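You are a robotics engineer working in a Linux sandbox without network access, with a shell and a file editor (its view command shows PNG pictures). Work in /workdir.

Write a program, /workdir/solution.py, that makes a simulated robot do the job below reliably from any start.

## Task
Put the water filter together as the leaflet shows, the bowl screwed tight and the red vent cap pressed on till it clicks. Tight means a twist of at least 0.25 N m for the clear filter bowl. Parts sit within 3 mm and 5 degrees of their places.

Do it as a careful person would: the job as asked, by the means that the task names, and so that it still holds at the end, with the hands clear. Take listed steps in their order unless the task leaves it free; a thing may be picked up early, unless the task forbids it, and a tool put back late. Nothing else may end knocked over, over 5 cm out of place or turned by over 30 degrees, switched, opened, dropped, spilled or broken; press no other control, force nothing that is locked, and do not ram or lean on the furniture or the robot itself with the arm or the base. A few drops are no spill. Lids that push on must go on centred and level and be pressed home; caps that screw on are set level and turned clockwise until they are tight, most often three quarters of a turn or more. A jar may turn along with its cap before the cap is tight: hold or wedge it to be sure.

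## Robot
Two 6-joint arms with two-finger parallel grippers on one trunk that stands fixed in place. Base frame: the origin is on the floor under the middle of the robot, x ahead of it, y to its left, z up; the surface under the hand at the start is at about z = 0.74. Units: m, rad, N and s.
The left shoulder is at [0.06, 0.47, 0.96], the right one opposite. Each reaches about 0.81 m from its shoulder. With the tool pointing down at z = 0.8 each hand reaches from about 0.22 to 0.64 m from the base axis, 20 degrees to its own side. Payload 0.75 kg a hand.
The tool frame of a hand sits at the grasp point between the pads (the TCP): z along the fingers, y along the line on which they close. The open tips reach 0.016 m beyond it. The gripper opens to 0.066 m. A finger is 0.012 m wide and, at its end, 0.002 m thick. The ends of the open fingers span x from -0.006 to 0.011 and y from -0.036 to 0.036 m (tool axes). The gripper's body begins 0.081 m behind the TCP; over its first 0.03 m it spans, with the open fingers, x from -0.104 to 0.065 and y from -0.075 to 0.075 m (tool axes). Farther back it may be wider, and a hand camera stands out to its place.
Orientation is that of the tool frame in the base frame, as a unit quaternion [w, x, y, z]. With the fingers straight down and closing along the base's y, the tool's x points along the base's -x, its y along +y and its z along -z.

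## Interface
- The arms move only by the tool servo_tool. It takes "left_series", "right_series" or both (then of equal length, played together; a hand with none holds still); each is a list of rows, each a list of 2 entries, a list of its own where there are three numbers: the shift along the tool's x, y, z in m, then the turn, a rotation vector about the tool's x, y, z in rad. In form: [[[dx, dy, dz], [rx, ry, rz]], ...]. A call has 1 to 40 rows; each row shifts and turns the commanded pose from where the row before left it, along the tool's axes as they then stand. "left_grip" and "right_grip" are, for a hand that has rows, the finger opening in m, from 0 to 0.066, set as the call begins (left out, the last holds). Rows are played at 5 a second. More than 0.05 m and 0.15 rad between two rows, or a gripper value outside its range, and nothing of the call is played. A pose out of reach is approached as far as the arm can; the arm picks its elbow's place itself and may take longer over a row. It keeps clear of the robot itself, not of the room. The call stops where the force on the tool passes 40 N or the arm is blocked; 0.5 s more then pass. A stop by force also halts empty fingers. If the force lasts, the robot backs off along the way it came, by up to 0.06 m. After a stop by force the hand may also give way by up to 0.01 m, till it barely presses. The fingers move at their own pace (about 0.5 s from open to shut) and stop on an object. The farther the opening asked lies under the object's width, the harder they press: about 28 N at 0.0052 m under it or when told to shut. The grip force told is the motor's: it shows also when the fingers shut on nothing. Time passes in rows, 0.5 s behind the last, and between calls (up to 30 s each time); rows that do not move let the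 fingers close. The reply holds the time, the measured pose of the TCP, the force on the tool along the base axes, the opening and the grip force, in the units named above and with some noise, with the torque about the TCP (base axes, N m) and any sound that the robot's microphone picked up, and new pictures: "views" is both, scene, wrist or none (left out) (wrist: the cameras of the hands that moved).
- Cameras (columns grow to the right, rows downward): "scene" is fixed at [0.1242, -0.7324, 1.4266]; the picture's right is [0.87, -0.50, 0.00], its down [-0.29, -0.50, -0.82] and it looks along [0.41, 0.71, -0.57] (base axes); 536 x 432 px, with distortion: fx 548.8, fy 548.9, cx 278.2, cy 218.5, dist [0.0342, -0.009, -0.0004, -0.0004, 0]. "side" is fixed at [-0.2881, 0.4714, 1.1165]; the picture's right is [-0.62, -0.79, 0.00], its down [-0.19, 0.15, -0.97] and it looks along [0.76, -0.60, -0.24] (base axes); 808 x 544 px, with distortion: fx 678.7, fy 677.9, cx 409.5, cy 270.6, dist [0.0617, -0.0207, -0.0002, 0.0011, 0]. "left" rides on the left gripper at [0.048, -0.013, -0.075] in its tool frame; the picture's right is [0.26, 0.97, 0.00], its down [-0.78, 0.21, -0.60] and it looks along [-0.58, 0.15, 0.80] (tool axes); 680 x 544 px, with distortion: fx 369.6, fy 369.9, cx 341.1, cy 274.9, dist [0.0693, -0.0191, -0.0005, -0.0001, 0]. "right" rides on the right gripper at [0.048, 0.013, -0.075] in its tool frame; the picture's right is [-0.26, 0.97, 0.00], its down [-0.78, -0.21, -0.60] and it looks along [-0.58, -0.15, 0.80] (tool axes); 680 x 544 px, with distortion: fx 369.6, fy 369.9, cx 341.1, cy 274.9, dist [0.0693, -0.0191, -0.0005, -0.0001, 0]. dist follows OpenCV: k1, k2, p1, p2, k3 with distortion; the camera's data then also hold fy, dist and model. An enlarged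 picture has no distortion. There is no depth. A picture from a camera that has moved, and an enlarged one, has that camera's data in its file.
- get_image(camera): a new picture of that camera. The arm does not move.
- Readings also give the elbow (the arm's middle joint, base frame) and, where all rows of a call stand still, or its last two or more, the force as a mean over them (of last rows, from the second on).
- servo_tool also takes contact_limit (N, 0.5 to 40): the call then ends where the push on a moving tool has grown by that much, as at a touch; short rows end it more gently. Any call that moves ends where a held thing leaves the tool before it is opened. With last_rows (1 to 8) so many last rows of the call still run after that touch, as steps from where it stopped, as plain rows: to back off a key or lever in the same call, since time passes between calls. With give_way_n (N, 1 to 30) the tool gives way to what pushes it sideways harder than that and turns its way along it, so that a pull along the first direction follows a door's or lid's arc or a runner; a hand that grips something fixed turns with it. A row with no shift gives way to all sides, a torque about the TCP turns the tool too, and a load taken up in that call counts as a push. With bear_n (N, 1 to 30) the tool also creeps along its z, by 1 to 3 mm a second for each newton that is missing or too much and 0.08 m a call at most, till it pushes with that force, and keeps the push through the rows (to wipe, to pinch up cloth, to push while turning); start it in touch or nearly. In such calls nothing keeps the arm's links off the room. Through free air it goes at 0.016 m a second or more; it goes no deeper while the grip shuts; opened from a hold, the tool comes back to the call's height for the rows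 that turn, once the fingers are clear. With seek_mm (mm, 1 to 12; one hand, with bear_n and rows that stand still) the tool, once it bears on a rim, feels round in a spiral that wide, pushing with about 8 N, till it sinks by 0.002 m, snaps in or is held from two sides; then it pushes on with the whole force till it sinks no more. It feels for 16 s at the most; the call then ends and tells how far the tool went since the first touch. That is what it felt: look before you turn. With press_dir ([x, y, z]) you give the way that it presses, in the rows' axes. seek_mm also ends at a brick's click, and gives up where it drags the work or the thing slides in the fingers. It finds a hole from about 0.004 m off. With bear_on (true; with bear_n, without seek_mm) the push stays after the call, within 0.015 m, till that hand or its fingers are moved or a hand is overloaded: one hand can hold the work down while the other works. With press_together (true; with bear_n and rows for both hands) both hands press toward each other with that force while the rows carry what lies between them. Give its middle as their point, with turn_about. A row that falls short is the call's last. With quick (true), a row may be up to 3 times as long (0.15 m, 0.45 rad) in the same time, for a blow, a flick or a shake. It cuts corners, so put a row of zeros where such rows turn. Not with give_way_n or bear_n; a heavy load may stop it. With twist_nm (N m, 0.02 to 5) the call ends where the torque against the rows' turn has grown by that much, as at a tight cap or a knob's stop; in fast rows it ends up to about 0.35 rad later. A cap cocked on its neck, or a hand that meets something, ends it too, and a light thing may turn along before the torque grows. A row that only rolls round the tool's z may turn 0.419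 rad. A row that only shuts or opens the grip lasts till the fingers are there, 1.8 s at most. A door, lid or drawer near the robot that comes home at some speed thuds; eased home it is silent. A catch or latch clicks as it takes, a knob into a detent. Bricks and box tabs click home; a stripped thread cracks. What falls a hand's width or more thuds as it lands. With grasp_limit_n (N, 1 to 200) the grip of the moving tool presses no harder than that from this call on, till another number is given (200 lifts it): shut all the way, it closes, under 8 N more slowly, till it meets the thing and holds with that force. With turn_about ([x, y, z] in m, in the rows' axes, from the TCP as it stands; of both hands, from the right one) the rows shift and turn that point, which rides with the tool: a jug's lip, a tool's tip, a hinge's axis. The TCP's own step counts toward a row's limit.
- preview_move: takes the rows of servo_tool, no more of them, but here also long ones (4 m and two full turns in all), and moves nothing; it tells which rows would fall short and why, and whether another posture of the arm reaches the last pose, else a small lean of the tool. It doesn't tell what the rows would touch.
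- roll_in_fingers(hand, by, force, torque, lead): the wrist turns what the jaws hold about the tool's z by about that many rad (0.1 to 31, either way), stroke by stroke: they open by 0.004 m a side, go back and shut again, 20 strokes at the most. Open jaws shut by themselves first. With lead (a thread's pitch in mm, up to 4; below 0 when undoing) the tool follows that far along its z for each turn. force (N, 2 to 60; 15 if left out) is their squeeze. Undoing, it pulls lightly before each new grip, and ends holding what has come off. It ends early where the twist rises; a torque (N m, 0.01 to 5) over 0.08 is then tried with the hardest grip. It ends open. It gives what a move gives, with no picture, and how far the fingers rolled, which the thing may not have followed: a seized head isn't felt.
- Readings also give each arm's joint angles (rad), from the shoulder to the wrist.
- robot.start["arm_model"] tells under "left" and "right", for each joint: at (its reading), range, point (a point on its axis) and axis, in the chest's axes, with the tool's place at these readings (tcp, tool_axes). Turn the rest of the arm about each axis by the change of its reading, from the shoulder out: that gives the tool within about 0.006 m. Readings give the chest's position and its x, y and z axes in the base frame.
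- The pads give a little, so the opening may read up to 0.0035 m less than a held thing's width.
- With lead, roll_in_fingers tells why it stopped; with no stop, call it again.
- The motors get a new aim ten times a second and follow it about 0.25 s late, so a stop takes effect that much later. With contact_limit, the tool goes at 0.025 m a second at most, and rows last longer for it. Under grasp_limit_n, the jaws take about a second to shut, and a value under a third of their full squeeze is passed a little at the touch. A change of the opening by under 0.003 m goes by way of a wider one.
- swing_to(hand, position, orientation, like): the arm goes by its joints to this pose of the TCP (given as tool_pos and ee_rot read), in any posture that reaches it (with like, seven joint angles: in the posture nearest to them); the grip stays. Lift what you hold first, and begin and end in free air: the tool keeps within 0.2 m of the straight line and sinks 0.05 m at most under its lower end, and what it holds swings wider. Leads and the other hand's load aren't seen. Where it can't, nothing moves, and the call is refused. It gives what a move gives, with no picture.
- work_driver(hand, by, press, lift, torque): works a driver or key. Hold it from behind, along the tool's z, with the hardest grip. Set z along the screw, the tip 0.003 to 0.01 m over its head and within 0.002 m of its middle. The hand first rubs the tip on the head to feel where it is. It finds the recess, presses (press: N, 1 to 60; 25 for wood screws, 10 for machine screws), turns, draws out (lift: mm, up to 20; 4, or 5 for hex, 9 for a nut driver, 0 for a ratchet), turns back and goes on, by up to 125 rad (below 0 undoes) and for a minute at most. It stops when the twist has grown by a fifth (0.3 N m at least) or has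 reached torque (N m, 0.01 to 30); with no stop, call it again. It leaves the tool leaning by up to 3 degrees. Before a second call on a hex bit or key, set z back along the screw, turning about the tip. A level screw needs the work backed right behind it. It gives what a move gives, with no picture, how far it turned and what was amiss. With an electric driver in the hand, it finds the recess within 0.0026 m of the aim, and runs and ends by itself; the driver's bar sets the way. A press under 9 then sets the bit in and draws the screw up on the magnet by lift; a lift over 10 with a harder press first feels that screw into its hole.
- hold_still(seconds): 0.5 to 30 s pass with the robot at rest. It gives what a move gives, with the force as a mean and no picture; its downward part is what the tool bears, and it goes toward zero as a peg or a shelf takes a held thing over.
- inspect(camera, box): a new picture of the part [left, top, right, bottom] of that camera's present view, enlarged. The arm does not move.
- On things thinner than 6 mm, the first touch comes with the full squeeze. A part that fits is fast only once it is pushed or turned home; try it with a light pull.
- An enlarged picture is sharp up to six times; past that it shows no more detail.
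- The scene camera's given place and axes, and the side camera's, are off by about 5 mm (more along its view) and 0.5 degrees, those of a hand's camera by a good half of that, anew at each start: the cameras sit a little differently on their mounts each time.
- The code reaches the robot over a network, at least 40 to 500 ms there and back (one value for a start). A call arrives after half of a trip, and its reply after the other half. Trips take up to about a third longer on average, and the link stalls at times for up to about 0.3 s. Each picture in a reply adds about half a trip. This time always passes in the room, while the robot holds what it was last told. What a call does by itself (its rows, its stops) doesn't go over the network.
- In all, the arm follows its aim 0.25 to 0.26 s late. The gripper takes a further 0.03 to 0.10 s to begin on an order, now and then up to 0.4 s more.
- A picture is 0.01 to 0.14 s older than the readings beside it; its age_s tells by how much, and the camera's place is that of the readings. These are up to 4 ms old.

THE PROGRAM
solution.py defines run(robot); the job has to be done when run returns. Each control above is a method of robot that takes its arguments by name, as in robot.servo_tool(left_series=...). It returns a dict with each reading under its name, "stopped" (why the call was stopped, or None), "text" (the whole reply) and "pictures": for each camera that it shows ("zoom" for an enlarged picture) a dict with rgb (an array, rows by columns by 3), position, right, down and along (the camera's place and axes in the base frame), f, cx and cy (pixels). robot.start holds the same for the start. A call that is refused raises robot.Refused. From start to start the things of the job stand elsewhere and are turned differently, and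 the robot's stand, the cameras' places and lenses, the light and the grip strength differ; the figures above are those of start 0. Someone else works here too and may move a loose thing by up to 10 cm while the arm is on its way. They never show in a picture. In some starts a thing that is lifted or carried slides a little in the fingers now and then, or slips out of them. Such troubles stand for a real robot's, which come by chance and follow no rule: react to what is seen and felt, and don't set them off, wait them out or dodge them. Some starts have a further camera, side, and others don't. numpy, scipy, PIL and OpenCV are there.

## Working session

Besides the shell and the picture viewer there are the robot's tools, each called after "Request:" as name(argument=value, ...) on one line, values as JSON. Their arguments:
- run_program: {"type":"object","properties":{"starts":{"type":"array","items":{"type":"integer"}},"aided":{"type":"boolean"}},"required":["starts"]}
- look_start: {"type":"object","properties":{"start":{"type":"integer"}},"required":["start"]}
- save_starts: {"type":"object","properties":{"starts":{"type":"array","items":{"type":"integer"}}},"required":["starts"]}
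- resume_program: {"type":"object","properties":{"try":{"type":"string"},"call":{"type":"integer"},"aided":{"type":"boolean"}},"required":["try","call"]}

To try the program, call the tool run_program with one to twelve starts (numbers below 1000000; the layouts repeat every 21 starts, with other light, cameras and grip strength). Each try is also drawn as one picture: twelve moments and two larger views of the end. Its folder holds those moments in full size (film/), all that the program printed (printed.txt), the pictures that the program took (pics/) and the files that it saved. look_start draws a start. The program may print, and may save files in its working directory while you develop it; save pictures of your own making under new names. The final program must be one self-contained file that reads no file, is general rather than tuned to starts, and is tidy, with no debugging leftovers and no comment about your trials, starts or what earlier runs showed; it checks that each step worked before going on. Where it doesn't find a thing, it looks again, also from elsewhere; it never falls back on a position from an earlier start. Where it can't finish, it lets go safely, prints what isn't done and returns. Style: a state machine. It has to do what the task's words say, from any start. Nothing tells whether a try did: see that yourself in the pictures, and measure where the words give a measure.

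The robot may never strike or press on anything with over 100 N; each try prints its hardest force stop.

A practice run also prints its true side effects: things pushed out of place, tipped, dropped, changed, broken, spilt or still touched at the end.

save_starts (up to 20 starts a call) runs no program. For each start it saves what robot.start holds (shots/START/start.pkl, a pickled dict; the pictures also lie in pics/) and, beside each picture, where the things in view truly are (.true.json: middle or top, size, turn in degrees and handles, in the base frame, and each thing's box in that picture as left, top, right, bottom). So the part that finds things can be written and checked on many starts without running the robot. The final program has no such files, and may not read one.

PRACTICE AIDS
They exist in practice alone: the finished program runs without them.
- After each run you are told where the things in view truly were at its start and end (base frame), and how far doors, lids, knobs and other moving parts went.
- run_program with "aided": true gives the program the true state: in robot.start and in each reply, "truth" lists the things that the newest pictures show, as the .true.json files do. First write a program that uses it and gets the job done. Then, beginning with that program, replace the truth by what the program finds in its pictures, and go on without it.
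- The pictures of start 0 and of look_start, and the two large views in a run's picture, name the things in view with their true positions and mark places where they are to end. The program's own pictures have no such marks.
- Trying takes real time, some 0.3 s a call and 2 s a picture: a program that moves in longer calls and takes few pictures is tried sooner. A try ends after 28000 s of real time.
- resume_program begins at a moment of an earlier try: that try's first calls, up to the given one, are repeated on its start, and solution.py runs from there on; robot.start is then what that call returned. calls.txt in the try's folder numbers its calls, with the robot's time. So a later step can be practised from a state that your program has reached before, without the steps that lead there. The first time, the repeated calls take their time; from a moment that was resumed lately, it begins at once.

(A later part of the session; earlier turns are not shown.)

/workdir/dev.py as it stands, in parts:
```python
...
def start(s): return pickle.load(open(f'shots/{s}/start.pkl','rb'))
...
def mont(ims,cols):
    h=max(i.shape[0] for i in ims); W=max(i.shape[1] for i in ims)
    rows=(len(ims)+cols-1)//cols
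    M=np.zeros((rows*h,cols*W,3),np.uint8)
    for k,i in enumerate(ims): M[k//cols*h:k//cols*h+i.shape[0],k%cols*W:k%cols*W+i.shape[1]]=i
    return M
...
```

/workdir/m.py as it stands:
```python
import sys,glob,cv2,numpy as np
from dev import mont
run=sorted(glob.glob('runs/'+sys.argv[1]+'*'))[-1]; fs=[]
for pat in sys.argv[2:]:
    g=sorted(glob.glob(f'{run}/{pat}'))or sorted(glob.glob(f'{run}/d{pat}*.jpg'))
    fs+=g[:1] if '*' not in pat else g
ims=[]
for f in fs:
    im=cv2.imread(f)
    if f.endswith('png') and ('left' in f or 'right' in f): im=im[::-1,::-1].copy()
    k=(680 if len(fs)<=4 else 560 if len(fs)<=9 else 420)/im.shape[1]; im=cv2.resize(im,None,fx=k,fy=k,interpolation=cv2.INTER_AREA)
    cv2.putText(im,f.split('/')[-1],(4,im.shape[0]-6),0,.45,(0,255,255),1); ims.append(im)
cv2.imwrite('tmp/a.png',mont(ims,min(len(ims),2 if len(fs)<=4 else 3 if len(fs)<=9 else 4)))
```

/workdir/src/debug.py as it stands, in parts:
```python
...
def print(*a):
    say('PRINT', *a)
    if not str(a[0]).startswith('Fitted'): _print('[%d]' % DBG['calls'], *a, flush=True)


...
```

```bash
cd /workdir && cat src/3_scene.py
```

```text
# ---------------------------------------------------------------- what is where

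ON_TABLE = np.array([0.001, 0.001, 1e-4, 0.008, 0.008, 0.0001])
IN_HAND = np.array([0.04, 0.04, 1e-4, 0.001, 0.001, 0.001])
ON_HEAD = np.array([0.003, 0.003, 1e-4, 0.0003, 0.0003, 0.0004])
FIT_NOISE = np.array([0.002, 0.002, 0.002, 0.00015, 0.00015, 0.00015])
SIZE_DOUBT = {"ring": 0.04, "cap": 0.02}
CAMERA_SHAKE = np.array([0.0008, 0.0008, 0.0008, 0.0002, 0.0002, 0.0002])


class Scene:
    """One Gaussian estimate of the things' poses and of the errors of the arms and cameras.

    Each block of six numbers is a small rotation and shift, or six joint offsets.
    """

    def __init__(self, arms):
        self.arms = arms
        sigmas = {}
        for hand in HANDS:
            sigmas[hand, "base"] = [0.010] * 3 + [0.006] * 3
            sigmas[hand, "joints"] = [0.012] * 3 + [0.03] * 3
            sigmas[hand, "mount"] = [0.015] * 3 + [0.003] * 3
            sigmas[hand, "fingers"] = [0.004] * 3 + [0.002, 0.002, 0.003]
        for camera in ("scene", "side"):
            sigmas[camera, "mount"] = [0.007] * 3 + [0.004, 0.004, 0.008]
        for name in SHAPES:
            sigmas[name] = ON_TABLE
        sigmas["shake"] = CAMERA_SHAKE
        self.blocks = {key: np.arange(6 * i, 6 * i + 6) for i, key in enumerate(sigmas)}
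        self.state = np.zeros(6 * len(sigmas))
        self.covariance = np.diag(np.concatenate(list(sigmas.values())) ** 2)
        self.anchors = {}
        self.mishaps = []
        self.shaken_view = None

    def put(self, name, frame, sigma, parent=None):
        """Start a thing's estimate afresh: in the room, on another thing or in a hand."""
        self.anchors[name] = parent, frame
        self.reset(name, sigma)

    def reset(self, key, sigma):
        index = self.blocks[key]
        self.state[index] = 0.0
        self.covariance[index, :] = self.covariance[:, index] = 0.0
        self.covariance[index, index] = np.square(sigma)

    def copy(self):
        other = copy.copy(self)
        other.state, other.covariance, other.anchors = self.state.copy(), self.covariance.copy(), dict(self.anchors)
        return other

    def forget(self, name):
        self.anchors.pop(name, None)

    def loosen(self, key, sigma):
        index = self.blocks[key]
        self.covariance[index, index] += np.square(sigma)

    def parent(self, name):
        return self.anchors[name][0]

    def local(self, name):
        return self.anchors[name][1] @ nudge(self.state[self.blocks[name]])

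    def arm_error(self, hand, joints, state):
        error = about(np.array([0.5, 0.0, 0.8]), turn(state[self.blocks[hand, "base"]][:3]))
        error[:3, 3] += state[self.blocks[hand, "base"]][3:]
        _, points, axes = self.arms[hand].chain(joints)
        for point, axis, offset in zip(points, axes, state[self.blocks[hand, "joints"]]):
            error = error @ about(point, turn(axis * offset))
        return error

    def camera_pose(self, view, state=None):
        state = self.state if state is None else state
        mounted = view.read_pose @ nudge(state[self.blocks[view.camera, "mount"]]) @ nudge(state[self.blocks["shake"]])
        if view.camera in HANDS:
            return self.arm_error(view.camera, view.joints, state) @ mounted
        return mounted

    def tool_error(self, hand, state):
        camera = self.arms[hand].camera
        return (camera @ nudge(state[self.blocks[hand, "mount"]]) @ inverse(camera)
                @ nudge(state[self.blocks[hand, "fingers"]]))

    def pose_of(self, name, state=None):
        """The true pose of a thing, or of a hand's tool."""
        state = self.state if state is None else state
        if name in HANDS:
            arm = self.arms[name]
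            return self.arm_error(name, arm.joints, state) @ arm.tool @ self.tool_error(name, state)
        parent, frame = self.anchors[name]
        frame = frame @ nudge(state[self.blocks[name]])
        return frame if parent is None else self.pose_of(parent, state) @ frame

    def tool_at(self, hand, joints):
        return self.arm_error(hand, joints, self.state) @ self.arms[hand].chain(joints)[0] @ self.tool_error(hand, self.state)

    def reading_for(self, hand, goal, near):
        """The joint angles that read so when the tool is truly at the goal, or None."""
        joints = near
        tool_error = inverse(self.tool_error(hand, self.state))
        for _ in range(3):
            joints = self.arms[hand].solve(inverse(self.arm_error(hand, joints, self.state)) @ goal @ tool_error, near)
        return joints

    def relative(self, view, name, state):
        """The pose of a thing in the frame of the camera that took the view."""
        hand = view.camera
        if hand in HANDS and (name == hand or (name not in HANDS and self.parent(name) == hand)):
            tool = inverse(self.arms[hand].camera) @ nudge(state[self.blocks[hand, "fingers"]])
            return tool if name == hand else tool @ self.anchors[name][1] @ nudge(state[self.blocks[name]])
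        return inverse(self.camera_pose(view, state)) @ self.pose_of(name, state)

    def involved(self, view, name):
        owners = {view.camera, "shake"}
        while name is not None:
            owners.add(name)
            name = None if name in HANDS else self.parent(name)
        return np.concatenate([index for key, index in self.blocks.items() if key in owners or key[0] in owners])

    def finger_masks(self, view):
        if view.camera not in HANDS:
            return []
        tool = self.relative(view, view.camera, self.state)
        gap = self.arms[view.camera].opening
        return [hull(apply(tool, finger(side, gap, True)))[1] for side in (-1, 1)]

    def surroundings(self, view, name):
        bodies = {other: SHAPES[other].pieces for other in self.anchors if other != name}
        bodies.update({hand: hand_pieces(hand, round(self.arms[hand].opening / MM)) for hand in HANDS if hand != view.camera})
        others = []
        for other, pieces in bodies.items():
            frame = self.relative(view, other, self.state)
            others += [(piece, frame) for piece in pieces if apply(frame, piece.points)[:, 2].min() > 0.005]
        return others

    def measure(self, view, name, pieces=None):
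        """Fit a thing's outline in a view. Returns the fit, and what accept() needs, or None."""
        if view is not self.shaken_view:
            self.reset("shake", CAMERA_SHAKE)
            self.shaken_view = view
        index = self.involved(view, name)
        placed = self.relative(view, name, self.state)
        back = inverse(placed)

        def moved(values):
            state = self.state.copy()
            state[index] = values
            step = back @ self.relative(view, name, state)
            skew = (step - step.T) / 2
            return np.array([skew[2, 1], skew[0, 2], skew[1, 0], *step[:3, 3]])

        pieces = pieces or (BOWL_ON_HEAD if (name, self.parent(name)) == ("bowl", "head") else SHAPES[name].pieces)
        others, masks = [], []
        if name not in HANDS:
            others, masks = self.surroundings(view, name), self.finger_masks(view)
        if not trace(view, pieces, placed, others, masks):
            return None
        link = slopes(moved, self.state[index])[1]
        prior = link @ self.covariance[np.ix_(index, index)] @ link.T + np.diag(FIT_NOISE ** 2)
        if name not in HANDS and self.parent(name) in HANDS:
            depth = SIZE_DOUBT.get(name, 0.01) * back[:3, 3]
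            prior[3:, 3:] += np.outer(depth, depth)
        fit = fit_outline(view, lambda frame: trace(view, pieces, frame, others, masks), placed, prior)
        return fit and (fit, self.covariance[:, index] @ link.T @ np.linalg.inv(prior), prior)

    def accept(self, fit, gain, prior):
        self.state += gain @ fit.change
        self.covariance -= gain @ (prior - fit.covariance) @ gain.T
        self.covariance = (self.covariance + self.covariance.T) / 2

    def observe(self, view, name, pieces=None, surprise=5.5):
        """Take in a view of a thing, if its outline is there as expected. Returns the share of it that is, or zero."""
        result = self.measure(view, name, pieces)
        support = 0.35 if name in HANDS else 0.45 if name == "cap" else 0.55
        if result and result[0].support >= support and result[0].count >= 14 and result[0].surprise < surprise:
            self.accept(*result)
            return result[0].support
        return 0.0

    def track(self, view, name, slack):
        """Take in a view of a thing that may have moved by about the slack since it was last seen."""
        if self.observe(view, name, surprise=3.5):
            return True
        before = self.covariance.copy()
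        self.loosen(name, slack)
        if self.observe(view, name):
            return True
        self.covariance = before
        return False

    def recognise(self, views, name, frames, sigma, parent):
        """Find a thing near one of several poses, and take it in there. If none fits, nothing changes."""
        best = 0.0, None
        for frame in frames:
            trial = self.copy()
            trial.put(name, frame, sigma, parent)
            score = sum(max(trial.observe(view, name) - 0.45, 0.0) for view in views)
            best = max(best, (score, trial), key=lambda option: option[0])
        if best[0] < 0.15:
            return False
        vars(self).update(vars(best[1]))
        return True

    def observe_fingers(self, view):
        tips = [Piece(finger(side, self.arms[view.camera].opening, False), "black") for side in (-1, 1)]
        return self.observe(view, view.camera, tips)


def probe_points(name, places, eye):
    """For a thing stood at each place: points that show its colour, and points just clear of it."""
    shape = SHAPES[name]
    toward = (eye - places) * [1, 1, 0]
    toward /= np.linalg.norm(toward, axis=1, keepdims=True) + 1e-9
    r, h = shape.radius / MM, shape.height / MM

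    def arc(radius, height, first, last, count):
        return [(radius * np.cos(a), radius * np.sin(a), height) for a in np.linspace(first, last, count) * DEG]

    if name == "head":
        inner = arc(33, 26, 0, 330, 12) + arc(33, 8, -60, 60, 3) + arc(20, 48, -90, 90, 5)
        outer = arc(80, 0, -75, 75, 6) + arc(75, 30, 90, 270, 8)
    elif name == "ring":
        inner = arc(27.6, 4, 0, 340, 18)
        outer = arc(39, 0, -75, 75, 6) + arc(39, 8, 105, 255, 6) + arc(12, 4, 0, 300, 6)
    elif name == "bowl":
        inner = arc(29.5, 7, -70, 70, 9)
        outer = arc(38, 0, -90, 90, 7) + arc(29, 32, -50, 50, 5)
    else:
        inner = arc(0.7 * r, 0.2 * h, -90, 90, 5) + arc(0.7 * r, 0.85 * h, 0, 300, 6)
        outer = arc(r + 7, 0, -90, 90, 5) + arc(r + 7, h, 90, 270, 5)
    axes = np.stack([toward, np.cross(UP, toward), np.broadcast_to(UP, toward.shape)], 1)
    return [places[:, None] + MM * np.array(points) @ axes for points in (inner, outer)]


def likely_places(scene, view, name):
    """The places on the table where a view most looks like the thing standing upright."""
    image = view.colour_map(SHAPES[name].colour).copy()
    covers = scene.finger_masks(view)
    for other in {"leaflet", "head"} & set(scene.anchors) - {name}:
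        if other == "leaflet" or name == "bowl":
            frame = scene.relative(view, other, scene.state)
            covers += [hull(apply(frame, piece.points))[1] for piece in SHAPES[other].pieces]
    for polygon in covers:
        corners = view.pixels(np.column_stack([polygon, np.ones(len(polygon))]))
        cv2.fillConvexPoly(image, corners.clip(-30000, 30000).astype(np.int32), 0.0)
    camera = scene.camera_pose(view)
    places = table_grid(0.006 if name == "head" else 0.0035)
    places = places[view.contains(view.pixels(apply(inverse(camera), places)))]
    if not len(places):
        return []
    scores = []
    for some in np.array_split(places, len(places) // 10000 + 1):
        inner, outer = (view.pixels(apply(inverse(camera), points)) for points in probe_points(name, some, camera[:3, 3]))
        scores.append((sample(image, inner) * view.contains(inner)).mean(1) - sample(image, outer).mean(1))
    score = np.concatenate(scores)
    found = []
    while len(found) < 4 and score.max() > 0.3:
        found.append((float(score.max()), places[score.argmax()]))
        score[np.linalg.norm(places - found[-1][1], axis=1) < 0.03] = 0.0
    return found


def stands_free(scene, name, place):
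    """Whether a thing could stand at a place, given the leaflet and the head."""
    if "leaflet" in scene.anchors:
        x, y, _ = apply(inverse(scene.pose_of("leaflet")), place)
        if x > 0 and abs(y) < LEAFLET_WIDTH / 2:
            return False
    if name != "head" and "head" in scene.anchors:
        return norm(place - scene.pose_of("head")[:3, 3]) > 0.03 + SHAPES[name].radius
    return True


def find_upright(scene, views, name):
    """Look for a thing anywhere on the table, and take it into the scene if its outline fits."""
    scene.forget(name)
    trials = []
    for view in views:
        for score, place in likely_places(scene, view, name):
            if not stands_free(scene, name, place):
                continue
            for yaw in np.arange(-75, 90, 30) * DEG if name == "head" else [0.0]:
                sigma = np.array([1e-4, 1e-4, 0.25, 0.006, 0.006, 1e-4]) if name == "head" else ON_TABLE * [1, 1, 1, 0.4, 0.4, 1]
                scene.put(name, pose(turn(yaw * UP), place), sigma)
                result = scene.measure(view, name)
                if result and result[0].support > 0.55 and result[0].count >= 14:
                    trials.append((result[0].support + score, view, scene.local(name), sigma))
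                scene.forget(name)
    if not trials:
        return False
    _, view, frame, sigma = max(trials, key=lambda trial: trial[0])
    scene.put(name, frame, sigma)
    result = scene.measure(view, name)
    scene.put(name, frame @ nudge(result[0].change * [0, 0, 1, 1, 1, 0]), sigma * [1, 1, 0.3, 6, 6, 1])
    if not scene.observe(view, name):
        scene.forget(name)
    return name in scene.anchors


def find_leaflet(scene, views):
    """Place the leaflet so that the table's colour ends at its foot and sides, in all views."""
    across = np.linspace(-0.2, 0.2, 15)
    slope = np.array([LEAFLET_LEAN, 0, SHAPES["leaflet"].height])
    face = np.array([share * slope + [0, y, 0] for share in (0.02, 0.05, 0.2, 0.5) for y in across])
    clear = np.array([[x, y, 0] for x in (-0.008, -0.02) for y in across]
                     + [share * slope + [0, y, 0] for share in (0.0, 0.05, 0.1, 0.2) for y in (-0.222, 0.222, -0.235, 0.235)])

    def scores(options):
        cos, sin = np.cos(options[:, 2:]), np.sin(options[:, 2:])
        total = np.zeros(len(options))
        for view in views:
            back = inverse(scene.camera_pose(view))
            light = 1 - view.colour_map("black")
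            image = (2 * view.colour_map("table") - 1) * light
            for points, sign in ((face, -1), (clear, 1)):
                x, y, z = points.T
                room = np.stack([options[:, :1] + cos * x - sin * y, options[:, 1:2] + sin * x + cos * y,
                                 np.broadcast_to(TABLE_Z + z, (len(options), len(z)))], -1)
                pixels = view.pixels(apply(back, room))
                total += sign * (sample(image, pixels) * view.contains(pixels)).mean(1)
        return total

    def lattice(*axes):
        return np.stack(np.meshgrid(*axes), -1).reshape(-1, 3)

    options = lattice(np.arange(0.42, 0.8, 0.015), np.arange(-0.5, 0.51, 0.04), np.arange(-72, 73, 6) * DEG)
    best = options[scores(options).argmax()]
    for size in (1.0, 0.4):
        steps = np.linspace(-size, size, 11)
        options = best + lattice(0.02 * steps, 0.05 * steps, 6 * DEG * steps)
        best = options[scores(options).argmax()]
    scene.put("leaflet", pose(turn(best[2] * UP), [best[0], best[1], TABLE_Z]), ON_TABLE)
```

View /workdir/runs/040_start1003/film.png

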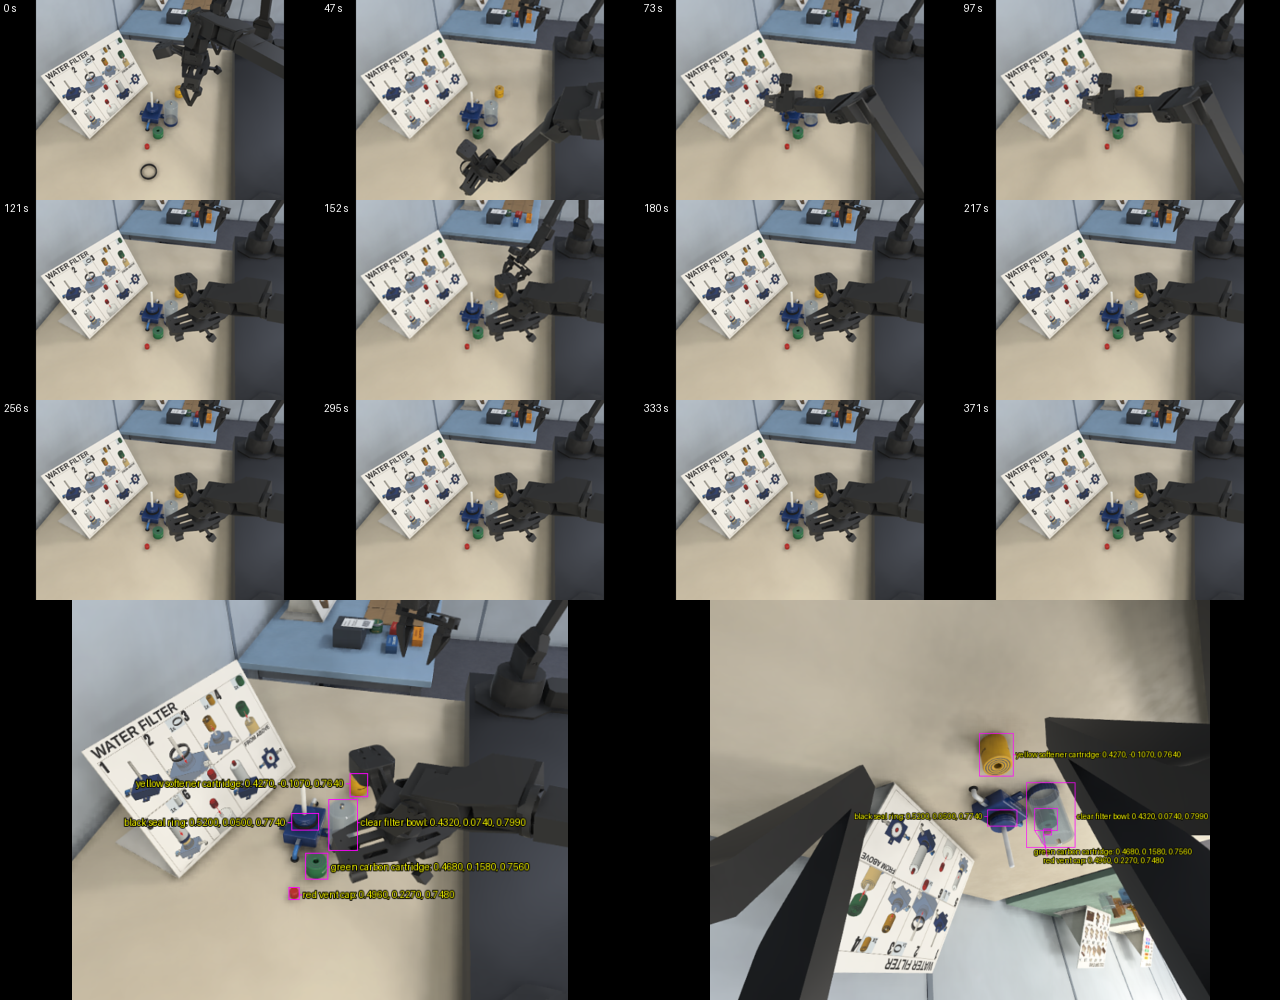

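```bash
cd /workdir && python3 m.py 040_start1003 'pics/062_right.png' 'pics/073_right.png' 'pics/193_right.png' 'pics/056_right.png'; cat dev.py
```

```text
import json,pickle,glob,cv2,numpy as np
np.set_printoptions(precision=4,suppress=True,linewidth=170)
def loadpic(path):
    p=json.load(open(path[:-4]+'.json'))
    p={k:(np.array(v) if isinstance(v,list) else v) for k,v in p.items()}
    p['rgb']=cv2.imread(path)[:,:,::-1].copy()
    return p
def start(s): return pickle.load(open(f'shots/{s}/start.pkl','rb'))
def truth(s):
    T={}
    for f in glob.glob(f'shots/{s}/pics/*.true.json'):
        for t in json.load(open(f))['things']: T[t['name'].split()[0]]=t
    return T
def mont(ims,cols):
    h=max(i.shape[0] for i in ims); W=max(i.shape[1] for i in ims)
    rows=(len(ims)+cols-1)//cols
    M=np.zeros((rows*h,cols*W,3),np.uint8)
    for k,i in enumerate(ims): M[k//cols*h:k//cols*h+i.shape[0],k%cols*W:k%cols*W+i.shape[1]]=i
    return M
from scipy.spatial.transform import Rotation as Rot
def Rq(q): return Rot.from_quat([q[1],q[2],q[3],q[0]]).as_matrix()
def fk(m,q,jac=False):
    R=np.eye(3); t=np.zeros(3); ax=[];pt=[]
    for i in range(7):
        if i==2: continue
        a=np.array(m['axis'][i]); a=a/np.linalg.norm(a); p=np.array(m['point'][i])
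        ax.append(R@a); pt.append(R@p+t)
        Ri=Rot.from_rotvec(a*(q[i]-m['at'][i])).as_matrix(); t=R@(p-Ri@p)+t; R=R@Ri
    P=R@np.array(m['tcp'])+t; Rt=R@np.array(m['tool_axes']).T
    J=np.array([np.r_[np.cross(a,P-p),a] for a,p in zip(ax,pt)]).T
    return (P+[0,0,.96],Rt,J) if jac else (P+[0,0,.96],Rt)
def ik(m,p,R,q):
    q=np.array(q,float); I=[0,1,3,4,5,6]
    for _ in range(30):
        P,Rt,J=fk(m,q,True); e=np.r_[p-P,Rot.from_matrix(R@Rt.T).as_rotvec()]
        q[I]+=np.linalg.solve(J.T@J+1e-7*np.eye(6),J.T@e)
    return q
```

View /workdir/tmp/a.png

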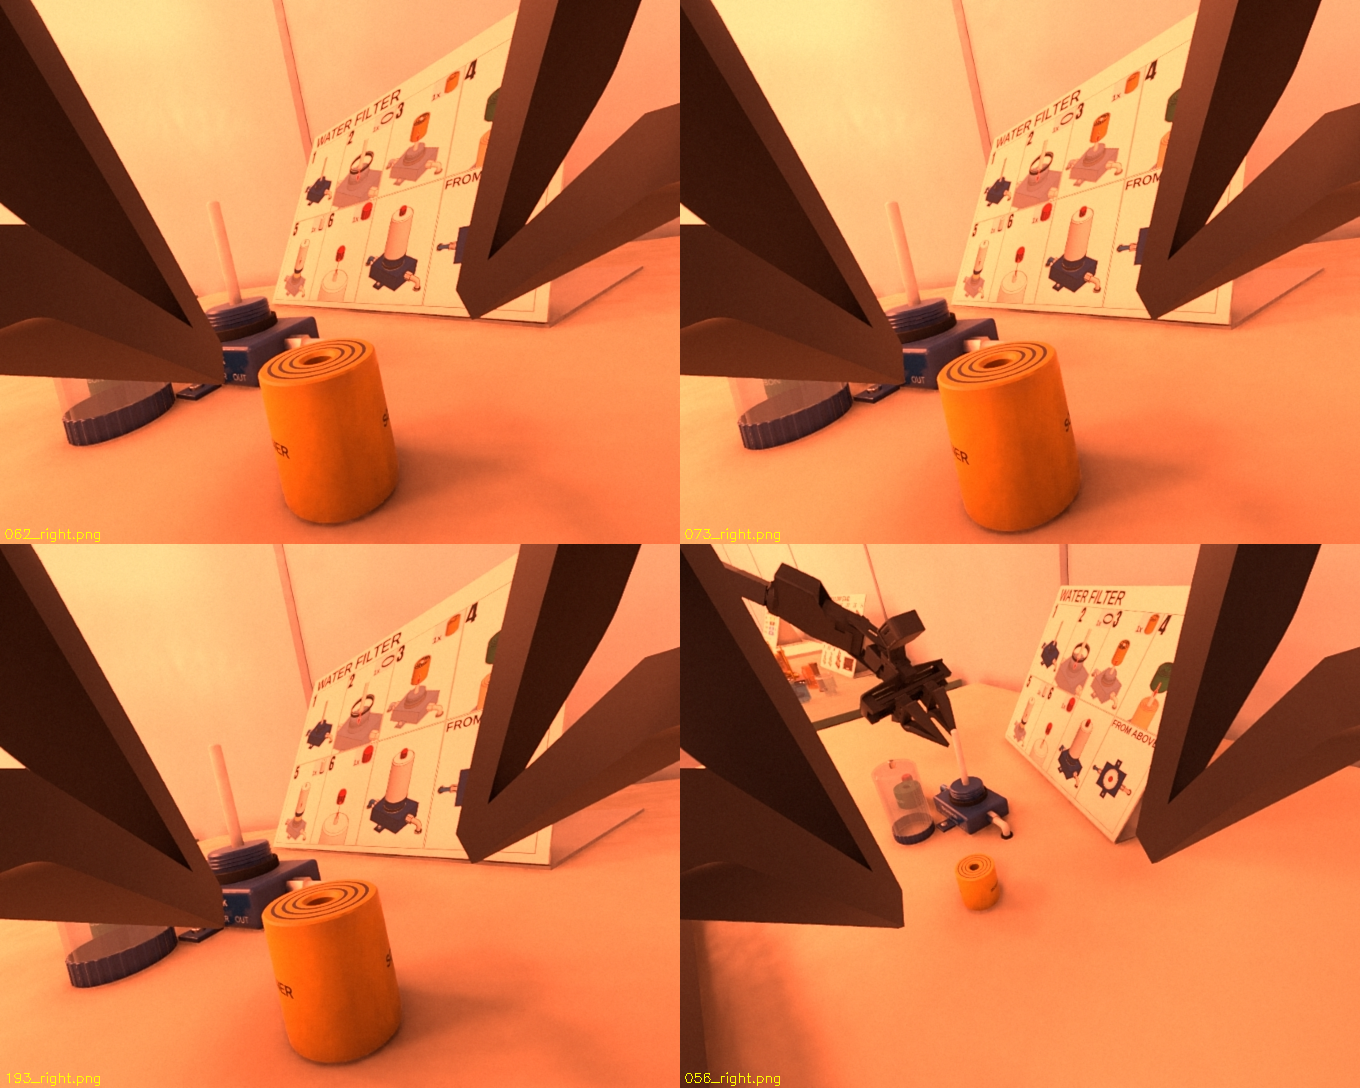

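Request:
save_starts(starts=[1000,1001,1002,1003,1004,1005,1006,1007,1008,1009,1010,1011,1012,1013,1014,1015,1016,1017,1018,1019])

```text
shots/1000: start.pkl, pics/000_scene.true.json, pics/000_right.true.json, pics/000_left.true.json, pics/000_side.true.json
shots/1001: start.pkl, pics/000_scene.true.json, pics/000_right.true.json, pics/000_left.true.json, pics/000_side.true.json
shots/1002: start.pkl, pics/000_scene.true.json, pics/000_right.true.json, pics/000_left.true.json, pics/000_side.true.json
shots/1003: start.pkl, pics/000_scene.true.json, pics/000_right.true.json, pics/000_left.true.json, pics/000_side.true.json
shots/1004: start.pkl, pics/000_scene.true.json, pics/000_right.true.json, pics/000_left.true.json, pics/000_side.true.json
shots/1005: start.pkl, pics/000_scene.true.json, pics/000_right.true.json, pics/000_left.true.json, pics/000_side.true.json
shots/1006: start.pkl, pics/000_scene.true.json, pics/000_right.true.json, pics/000_left.true.json, pics/000_side.true.json
shots/1007: start.pkl, pics/000_scene.true.json, pics/000_right.true.json, pics/000_left.true.json, pics/000_side.true.json
shots/1008: start.pkl, pics/000_scene.true.json, pics/000_right.true.json, pics/000_left.true.json, pics/000_side.true.json
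shots/1009: start.pkl, pics/000_scene.true.json, pics/000_right.true.json, pics/000_left.true.json, pics/000_side.true.json
shots/1010: start.pkl, pics/000_scene.true.json, pics/000_right.true.json, pics/000_left.true.json, pics/000_side.true.json
shots/1011: start.pkl, pics/000_scene.true.json, pics/000_right.true.json, pics/000_left.true.json, pics/000_side.true.json
shots/1012: start.pkl, pics/000_scene.true.json, pics/000_right.true.json, pics/000_left.true.json, pics/000_side.true.json
shots/1013: start.pkl, pics/000_scene.true.json, pics/000_right.true.json, pics/000_left.true.json, pics/000_side.true.json
shots/1014: start.pkl, pics/000_scene.true.json, pics/000_right.true.json, pics/000_left.true.json, pics/000_side.true.json
shots/1015: start.pkl, pics/000_scene.true.json, pics/000_right.true.json, pics/000_left.true.json, pics/000_side.true.json
shots/1016: start.pkl, pics/000_scene.true.json, pics/000_right.true.json, pics/000_left.true.json, pics/000_side.true.json
shots/1017: start.pkl, pics/000_scene.true.json, pics/000_right.true.json, pics/000_left.true.json, pics/000_side.true.json
shots/1018: start.pkl, pics/000_scene.true.json, pics/000_right.true.json, pics/000_left.true.json, pics/000_side.true.json
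shots/1019: start.pkl, pics/000_scene.true.json, pics/000_right.true.json, pics/000_left.true.json, pics/000_side.true.json
```

Request:
save_starts(starts=[1020,1021,1022,1023,1024,1025,1026,1027,1028,1029,1030,1031,1032,1033,1034,1035,1036,1037,1038,1039])

```text
shots/1020: start.pkl, pics/000_scene.true.json, pics/000_right.true.json, pics/000_left.true.json, pics/000_side.true.json
shots/1021: start.pkl, pics/000_scene.true.json, pics/000_right.true.json, pics/000_left.true.json, pics/000_side.true.json
shots/1022: start.pkl, pics/000_scene.true.json, pics/000_right.true.json, pics/000_left.true.json, pics/000_side.true.json
shots/1023: start.pkl, pics/000_scene.true.json, pics/000_right.true.json, pics/000_left.true.json, pics/000_side.true.json
shots/1024: start.pkl, pics/000_scene.true.json, pics/000_right.true.json, pics/000_left.true.json, pics/000_side.true.json
shots/1025: start.pkl, pics/000_scene.true.json, pics/000_right.true.json, pics/000_left.true.json, pics/000_side.true.json
shots/1026: start.pkl, pics/000_scene.true.json, pics/000_right.true.json, pics/000_left.true.json, pics/000_side.true.json
shots/1027: start.pkl, pics/000_scene.true.json, pics/000_right.true.json, pics/000_left.true.json, pics/000_side.true.json
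shots/1028: start.pkl, pics/000_scene.true.json, pics/000_right.true.json, pics/000_left.true.json, pics/000_side.true.json
shots/1029: start.pkl, pics/000_scene.true.json, pics/000_right.true.json, pics/000_left.true.json, pics/000_side.true.json
shots/1030: start.pkl, pics/000_scene.true.json, pics/000_right.true.json, pics/000_left.true.json, pics/000_side.true.json
shots/1031: start.pkl, pics/000_scene.true.json, pics/000_right.true.json, pics/000_left.true.json, pics/000_side.true.json
shots/1032: start.pkl, pics/000_scene.true.json, pics/000_right.true.json, pics/000_left.true.json, pics/000_side.true.json
shots/1033: start.pkl, pics/000_scene.true.json, pics/000_right.true.json, pics/000_left.true.json, pics/000_side.true.json
shots/1034: start.pkl, pics/000_scene.true.json, pics/000_right.true.json, pics/000_left.true.json, pics/000_side.true.json
shots/1035: start.pkl, pics/000_scene.true.json, pics/000_right.true.json, pics/000_left.true.json, pics/000_side.true.json
shots/1036: start.pkl, pics/000_scene.true.json, pics/000_right.true.json, pics/000_left.true.json, pics/000_side.true.json
shots/1037: start.pkl, pics/000_scene.true.json, pics/000_right.true.json, pics/000_left.true.json, pics/000_side.true.json
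shots/1038: start.pkl, pics/000_scene.true.json, pics/000_right.true.json, pics/000_left.true.json, pics/000_side.true.json
shots/1039: start.pkl, pics/000_scene.true.json, pics/000_right.true.json, pics/000_left.true.json, pics/000_side.true.json
```

Request:
save_starts(starts=[20040,20041,20042,20043,20044,20045,20046,20047,20048,20049,20050,20051,20052,20053,20054,20055,20056,20057,20058,20059])

```text
shots/20040: start.pkl, pics/000_scene.true.json, pics/000_right.true.json, pics/000_left.true.json, pics/000_side.true.json
shots/20041: start.pkl, pics/000_scene.true.json, pics/000_right.true.json, pics/000_left.true.json, pics/000_side.true.json
shots/20042: start.pkl, pics/000_scene.true.json, pics/000_right.true.json, pics/000_left.true.json, pics/000_side.true.json
shots/20043: start.pkl, pics/000_scene.true.json, pics/000_right.true.json, pics/000_left.true.json, pics/000_side.true.json
shots/20044: start.pkl, pics/000_scene.true.json, pics/000_right.true.json, pics/000_left.true.json, pics/000_side.true.json
shots/20045: start.pkl, pics/000_scene.true.json, pics/000_right.true.json, pics/000_left.true.json, pics/000_side.true.json
shots/20046: start.pkl, pics/000_scene.true.json, pics/000_right.true.json, pics/000_left.true.json, pics/000_side.true.json
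shots/20047: start.pkl, pics/000_scene.true.json, pics/000_right.true.json, pics/000_left.true.json, pics/000_side.true.json
shots/20048: start.pkl, pics/000_scene.true.json, pics/000_right.true.json, pics/000_left.true.json, pics/000_side.true.json
shots/20049: start.pkl, pics/000_scene.true.json, pics/000_right.true.json, pics/000_left.true.json, pics/000_side.true.json
shots/20050: start.pkl, pics/000_scene.true.json, pics/000_right.true.json, pics/000_left.true.json, pics/000_side.true.json
shots/20051: start.pkl, pics/000_scene.true.json, pics/000_right.true.json, pics/000_left.true.json, pics/000_side.true.json
shots/20052: start.pkl, pics/000_scene.true.json, pics/000_right.true.json, pics/000_left.true.json, pics/000_side.true.json
shots/20053: start.pkl, pics/000_scene.true.json, pics/000_right.true.json, pics/000_left.true.json, pics/000_side.true.json
shots/20054: start.pkl, pics/000_scene.true.json, pics/000_right.true.json, pics/000_left.true.json, pics/000_side.true.json
shots/20055: start.pkl, pics/000_scene.true.json, pics/000_right.true.json, pics/000_left.true.json, pics/000_side.true.json
shots/20056: start.pkl, pics/000_scene.true.json, pics/000_right.true.json, pics/000_left.true.json, pics/000_side.true.json
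shots/20057: start.pkl, pics/000_scene.true.json, pics/000_right.true.json, pics/000_left.true.json, pics/000_side.true.json
shots/20058: start.pkl, pics/000_scene.true.json, pics/000_right.true.json, pics/000_left.true.json, pics/000_side.true.json
shots/20059: start.pkl, pics/000_scene.true.json, pics/000_right.true.json, pics/000_left.true.json, pics/000_side.true.json
```

Request:
save_starts(starts=[300060,300061,300062,300063,300064,300065,300066,300067,300068,300069,300070,300071,300072,300073,300074,300075,300076,300077,300078,300079])

```text
shots/300060: start.pkl, pics/000_scene.true.json, pics/000_right.true.json, pics/000_left.true.json, pics/000_side.true.json
shots/300061: start.pkl, pics/000_scene.true.json, pics/000_right.true.json, pics/000_left.true.json, pics/000_side.true.json
shots/300062: start.pkl, pics/000_scene.true.json, pics/000_right.true.json, pics/000_left.true.json, pics/000_side.true.json
shots/300063: start.pkl, pics/000_scene.true.json, pics/000_right.true.json, pics/000_left.true.json, pics/000_side.true.json
shots/300064: start.pkl, pics/000_scene.true.json, pics/000_right.true.json, pics/000_left.true.json, pics/000_side.true.json
shots/300065: start.pkl, pics/000_scene.true.json, pics/000_right.true.json, pics/000_left.true.json, pics/000_side.true.json
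shots/300066: start.pkl, pics/000_scene.true.json, pics/000_right.true.json, pics/000_left.true.json, pics/000_side.true.json
shots/300067: start.pkl, pics/000_scene.true.json, pics/000_right.true.json, pics/000_left.true.json, pics/000_side.true.json
shots/300068: start.pkl, pics/000_scene.true.json, pics/000_right.true.json, pics/000_left.true.json, pics/000_side.true.json
shots/300069: start.pkl, pics/000_scene.true.json, pics/000_right.true.json, pics/000_left.true.json, pics/000_side.true.json
shots/300070: start.pkl, pics/000_scene.true.json, pics/000_right.true.json, pics/000_left.true.json, pics/000_side.true.json
shots/300071: start.pkl, pics/000_scene.true.json, pics/000_right.true.json, pics/000_left.true.json, pics/000_side.true.json
shots/300072: start.pkl, pics/000_scene.true.json, pics/000_right.true.json, pics/000_left.true.json, pics/000_side.true.json
shots/300073: start.pkl, pics/000_scene.true.json, pics/000_right.true.json, pics/000_left.true.json, pics/000_side.true.json
shots/300074: start.pkl, pics/000_scene.true.json, pics/000_right.true.json, pics/000_left.true.json, pics/000_side.true.json
shots/300075: start.pkl, pics/000_scene.true.json, pics/000_right.true.json, pics/000_left.true.json, pics/000_side.true.json
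shots/300076: start.pkl, pics/000_scene.true.json, pics/000_right.true.json, pics/000_left.true.json, pics/000_side.true.json
shots/300077: start.pkl, pics/000_scene.true.json, pics/000_right.true.json, pics/000_left.true.json, pics/000_side.true.json
shots/300078: start.pkl, pics/000_scene.true.json, pics/000_right.true.json, pics/000_left.true.json, pics/000_side.true.json
shots/300079: start.pkl, pics/000_scene.true.json, pics/000_right.true.json, pics/000_left.true.json, pics/000_side.true.json
```

```bash
cd /workdir
cat > cams.py <<'E'
from dev import *
import os
S=sorted(int(d) for d in os.listdir('shots') if d.isdigit())
rows=[]
for s in S:
    st=start(s)
    for cam,p in st['pictures'].items():
        rgb=p['rgb'].astype(np.float32); m=rgb[::3,::3].reshape(-1,3); b=m[m.max(1)>np.percentile(m.max(1),55)]
        l=np.log(b+6); g=cv2.cvtColor(p['rgb'],cv2.COLOR_RGB2GRAY).astype(np.float32)
        noise=np.median(np.abs(g-cv2.GaussianBlur(g,(0,0),1.5)))
        sharp=np.percentile(np.abs(g-cv2.GaussianBlur(g,(0,0),1.0)),99.5)/max(np.percentile(np.abs(cv2.GaussianBlur(g,(0,0),2)-cv2.GaussianBlur(g,(0,0),4)),99.5),1)
        rows.append((s,cam,np.median(l[:,0]-l[:,1]),np.median(l[:,2]-l[:,1]),np.percentile(m.max(1),80),(m.max(1)>=254).mean(),noise,sharp))
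pickle.dump(rows,open('tmp/cams.pkl','wb'))
for cam in ('scene','side','left','right'):
    A=np.array([r[2:] for r in rows if r[1]==cam]); print(cam,len(A)); print(np.percentile(A,[0,2,10,50,90,98,100],axis=0).round(2))
    med=np.median(A,0); sd=np.percentile(np.abs(A-med),68,axis=0)+[0,0,0,.02,0,0]
    for r in rows:
        if r[1]==cam and (np.abs(np.array(r[2:])-med)>3.5*sd).any(): print('  ',r[0],np.round(r[2:],2))
E
OMP_NUM_THREADS=1 python3 cams.py
```

```text
scene 120
[[ -0.04  -0.18 158.     0.     0.61   0.83]
 [ -0.02  -0.17 159.38   0.     0.66   0.87]
 [  0.    -0.15 169.     0.     0.74   0.93]
 [  0.05  -0.1  193.     0.     1.13   1.23]
 [  0.09  -0.04 215.4    0.01   1.69   1.55]
 [  0.1    0.01 231.62   0.07   1.84   1.6 ]
 [  0.11   0.02 249.     0.14   1.96   1.63]]
   19 [  0.08  -0.07 234.     0.08   0.65   0.93]
   1036 [  0.05  -0.06 231.     0.08   1.6    1.1 ]
   20055 [  0.06  -0.09 249.     0.14   1.43   1.42]
side 120
[[   nan    nan 150.     0.     0.51   0.83]
 [   nan    nan 155.04   0.     0.58   0.84]
 [   nan    nan 169.     0.     0.66   0.89]
 [   nan    nan 190.     0.     0.99   1.21]
 [   nan    nan 221.1    0.03   1.61   1.52]
 [   nan    nan 239.48   0.06   1.85   1.56]
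 [   nan    nan 255.     0.57   1.92   1.6 ]]
   1031 [  0.    -0.05 244.     0.11   0.76   1.08]
   300067 [   nan    nan 255.     0.57   0.51   1.48]
left 120
[[ -0.04  -0.19 142.     0.     0.49   0.47]
 [ -0.02  -0.17 155.     0.     0.5    0.48]
 [  0.01  -0.16 166.9    0.     0.54   0.53]
 [  0.06  -0.12 197.5    0.     0.85   0.82]
 [  0.1   -0.06 223.1    0.04   1.36   1.19]
 [  0.14   0.01 246.72   0.14   1.59   1.35]
 [  0.15   0.08 255.     0.27   1.6    1.43]]
   18 [ -0.01   0.08 178.     0.07   1.14   0.51]
   26 [  0.14  -0.15 243.     0.11   1.09   0.94]
   39 [  0.01   0.02 198.     0.11   0.73   0.99]
   20040 [  0.1   -0.11 236.     0.08   0.86   1.09]
   20052 [  0.01   0.05 159.     0.     1.59   0.7 ]
   20054 [  0.02  -0.09 255.     0.27   0.68   0.97]
   300066 [  0.     0.01 186.     0.08   0.84   0.83]
   300075 [ -0.02  -0.05 249.     0.16   0.92   1.04]
   300079 [  0.08  -0.12 254.     0.21   0.72   1.39]
right 120
[[ -0.03  -0.52 141.     0.     0.5    0.44]
 [ -0.02  -0.18 150.9    0.     0.51   0.47]
 [  0.01  -0.15 166.9    0.     0.56   0.56]
 [  0.06  -0.1  189.     0.     0.87   0.85]
 [  0.09  -0.06 220.1    0.02   1.35   1.23]
 [  0.12  -0.03 238.1    0.08   1.63   1.39]
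 [  0.42   0.05 255.     0.52   1.65   1.5 ]]
   1003 [  0.42  -0.52 255.     0.52   0.87   0.87]
   1014 [  0.01  -0.05 250.     0.11   0.69   0.96]
   1024 [  0.11  -0.13 217.     0.08   0.65   0.78]
   20052 [ -0.03   0.05 177.     0.     1.16   1.3 ]
numpy/_core/fromnumeric.py:3860: RuntimeWarning: Mean of empty slice.
  return _methods._mean(a, axis=axis, dtype=dtype,
numpy/_core/_methods.py:144: RuntimeWarning: invalid value encountered in divide
  ret = ret.dtype.type(ret / rcount)
```

```bash
cd /workdir && python3 - <<'E'
from dev import *
ims=[]
for s,c in ((1003,'right'),(1003,'left'),(300067,'side'),(20054,'left'),(300079,'left'),(20055,'scene'),(300075,'left'),(20052,'right'),(18,'left')):
    im=start(s)['pictures'][c]['rgb'][:,:,::-1]
    if c in('left','right'): im=im[::-1,::-1]
    im=cv2.resize(im,(520,410),interpolation=cv2.INTER_AREA); cv2.putText(im,'%s %s'%(s,c),(5,400),0,.6,(0,255,0),2); ims.append(im)
cv2.imwrite('tmp/a.png',mont(ims,3))
E
ls t*.py
```

```text
t1.py
t10.py
t11.py
t12.py
t13.py
t14.py
t15.py
t16.py
t2.py
t3.py
t4.py
t5.py
t6.py
t7.py
t8.py
t9.py
```

View /workdir/tmp/a.png

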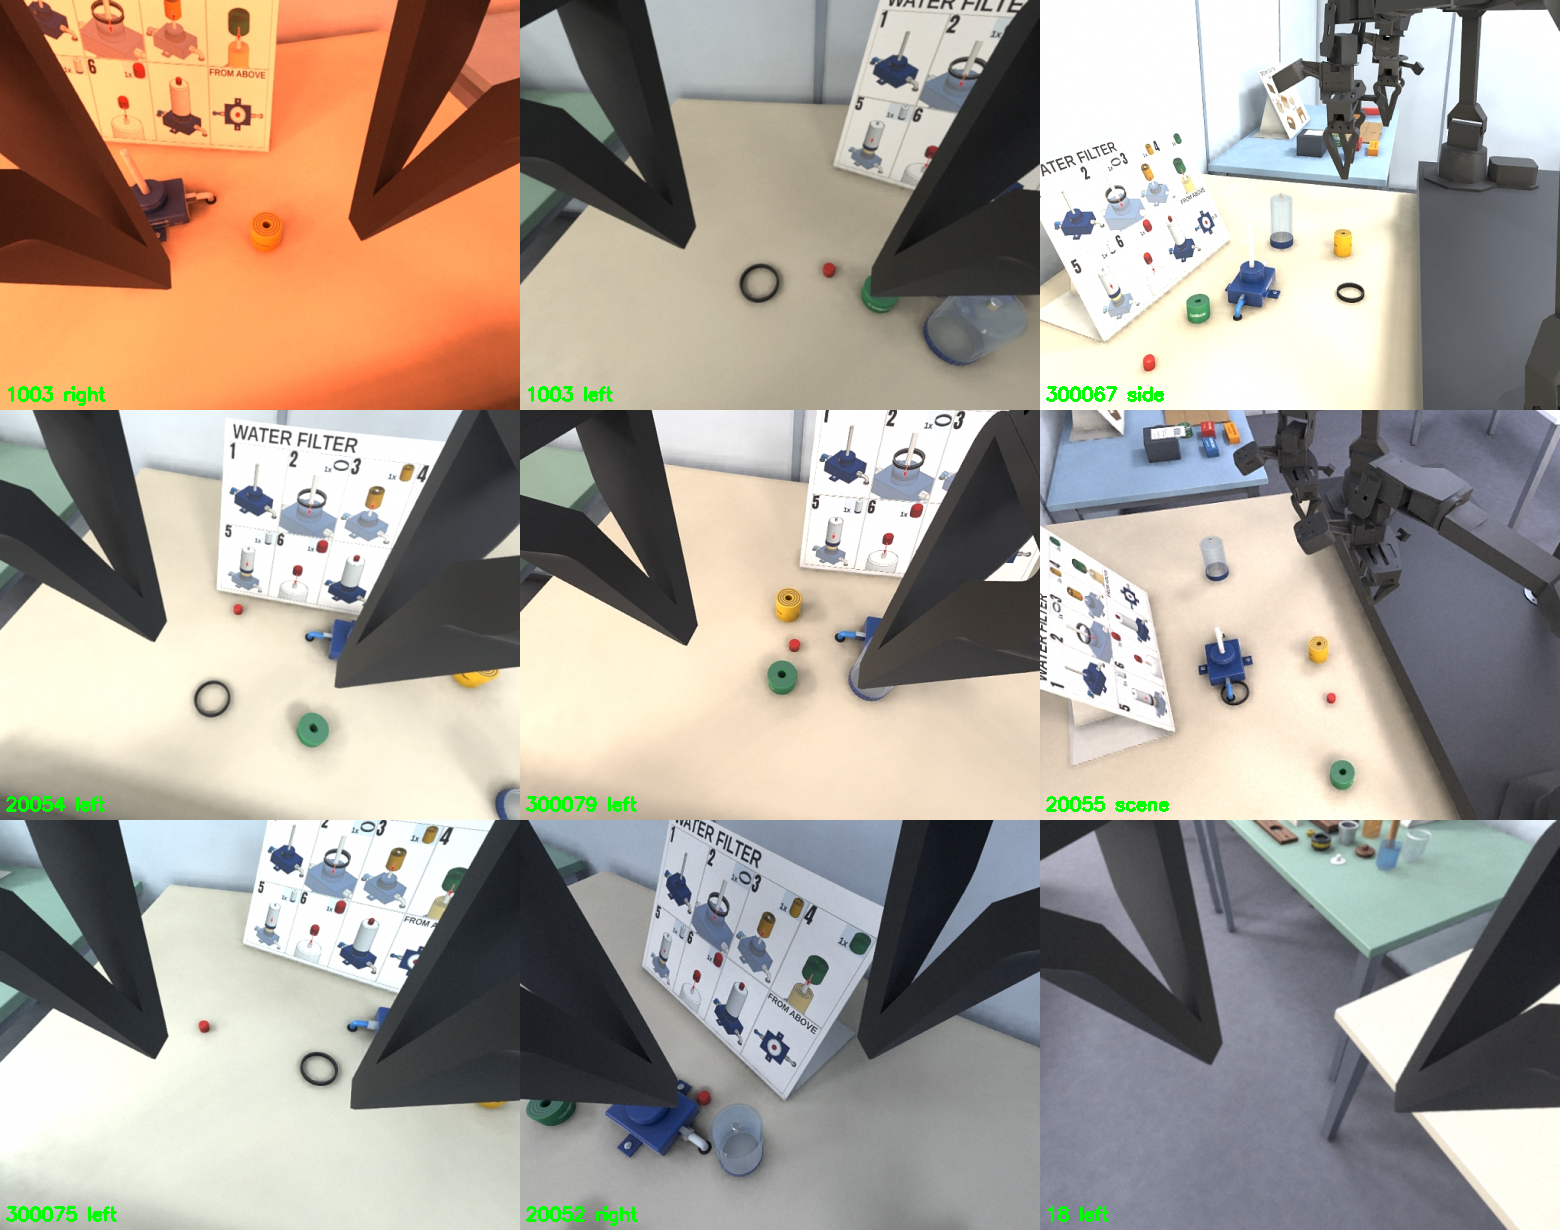

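```bash
cd /workdir && grep -l "find_upright" t*.py; grep -n "cast" src/[1-9]*.py src/debug.py | cut -c1-170; python3 - <<'E'
from dev import *
p=start(1003)['pictures']['right']['rgb'].astype(float); q=start(1003)['pictures']['left']['rgb'].astype(float)
def at(im,x,y):
    # montage coords (flipped, 520x410)
    X=int(679-x*680/520); Y=int(543-y*544/410); c=im[Y-2:Y+3,X-2:X+3].mean((0,1)); return c.round(0), np.log(c/c[1]).round(2)
for n,x,y in (('table bright',260,300),('table shade',450,380),('table shade2',480,400),('table mid',480,300),('finger',60,60),('finger',80,250),('finger',450,160),('leaflet',220,140),('yellow',266,243),('blue',172,205),('wall',500,30)): print(n,*at(p,x,y))
for n,x,y in (('table',260,350),('finger',60,60),('finger',440,250),('leaflet',350,160)): print('L',n,*at(q,x,y))
E
```

```text
t9.py
src/2_vision.py:21:    """A picture with its camera, and the camera's colour cast taken out."""
src/2_vision.py:23:    def __init__(self, camera, picture, joints=None, cast=None):
src/2_vision.py:34:        self.cast = np.zeros(2)
src/2_vision.py:35:        self.cast = self.table_cast() if cast is None else cast
src/2_vision.py:37:    def table_cast(self):
src/2_vision.py:62:        return logs[..., 0] - logs[..., 1] - self.cast[0], logs[..., 2] - logs[..., 1] - self.cast[1]
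src/3_scene.py:235:    axes = np.stack([toward, np.cross(UP, toward), np.broadcast_to(UP, toward.shape)], 1)
src/3_scene.py:322:                                 np.broadcast_to(TABLE_Z + z, (len(options), len(z)))], -1)
src/6_cell.py:17:        self.casts = {}
src/6_cell.py:25:        view = View(camera, picture, arm and arm.joints, self.casts.get(camera))
src/6_cell.py:26:        self.casts[camera] = view.cast
src/6_cell.py:52:        closer = View(camera, reply["pictures"]["zoom"], view.joints, view.cast)
src/6_cell.py:57:        return [self.look(camera) for camera in self.casts]
src/7_job.py:192:        if not any([self.scene.observe(view, "ring") for view in self.close_views(self.cell.casts, "ring")]):
src/7_job.py:478:        views = self.close_views(self.cell.casts, name)
src/debug.py:143:        DBG['log'].append(('fit', DBG['calls'], view.camera, float(view.rgb[::3, ::3].sum(dtype=float)), view.cast, name, self.relative(view, name, self.
src/debug.py:189:    d = dict(scene={k: v for k, v in vars(cell.scene).items() if k not in ('arms', 'shaken_view')}, casts=cell.casts, first=[{k: v for k, v in vars(w).it
src/debug.py:195:    d = pickle.load(open(path, 'rb')); cell = Cell.__new__(Cell); cell.robot = robot; cell.casts = d['casts']; cell.arms = {}; cell.sounds = d['arms']['l
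table bright [255. 168.  97.] [ 0.42  0.   -0.55]
table shade [196.  89.  48.] [ 0.79  0.   -0.61]
table shade2 [162.  74.  40.] [ 0.79  0.   -0.61]
table mid [255. 140.  81.] [ 0.6   0.   -0.54]
finger [253. 208. 136.] [ 0.2   0.   -0.42]
finger [83. 35. 19.] [ 0.85  0.   -0.6 ]
finger [93. 40. 21.] [ 0.85  0.   -0.65]
leaflet [254. 207. 131.] [ 0.2   0.   -0.46]
yellow [255. 128.  18.] [ 0.69  0.   -1.94]
blue [77. 46. 49.] [0.52 0.   0.07]
wall [226. 132. 101.] [ 0.54  0.   -0.27]
L table [186. 176. 154.] [ 0.06  0.   -0.14]
L finger [63. 63. 61.] [ 0.    0.   -0.03]
L finger [45. 43. 41.] [ 0.04  0.   -0.07]
L leaflet [110. 121. 136.] [-0.1   0.    0.11]
```

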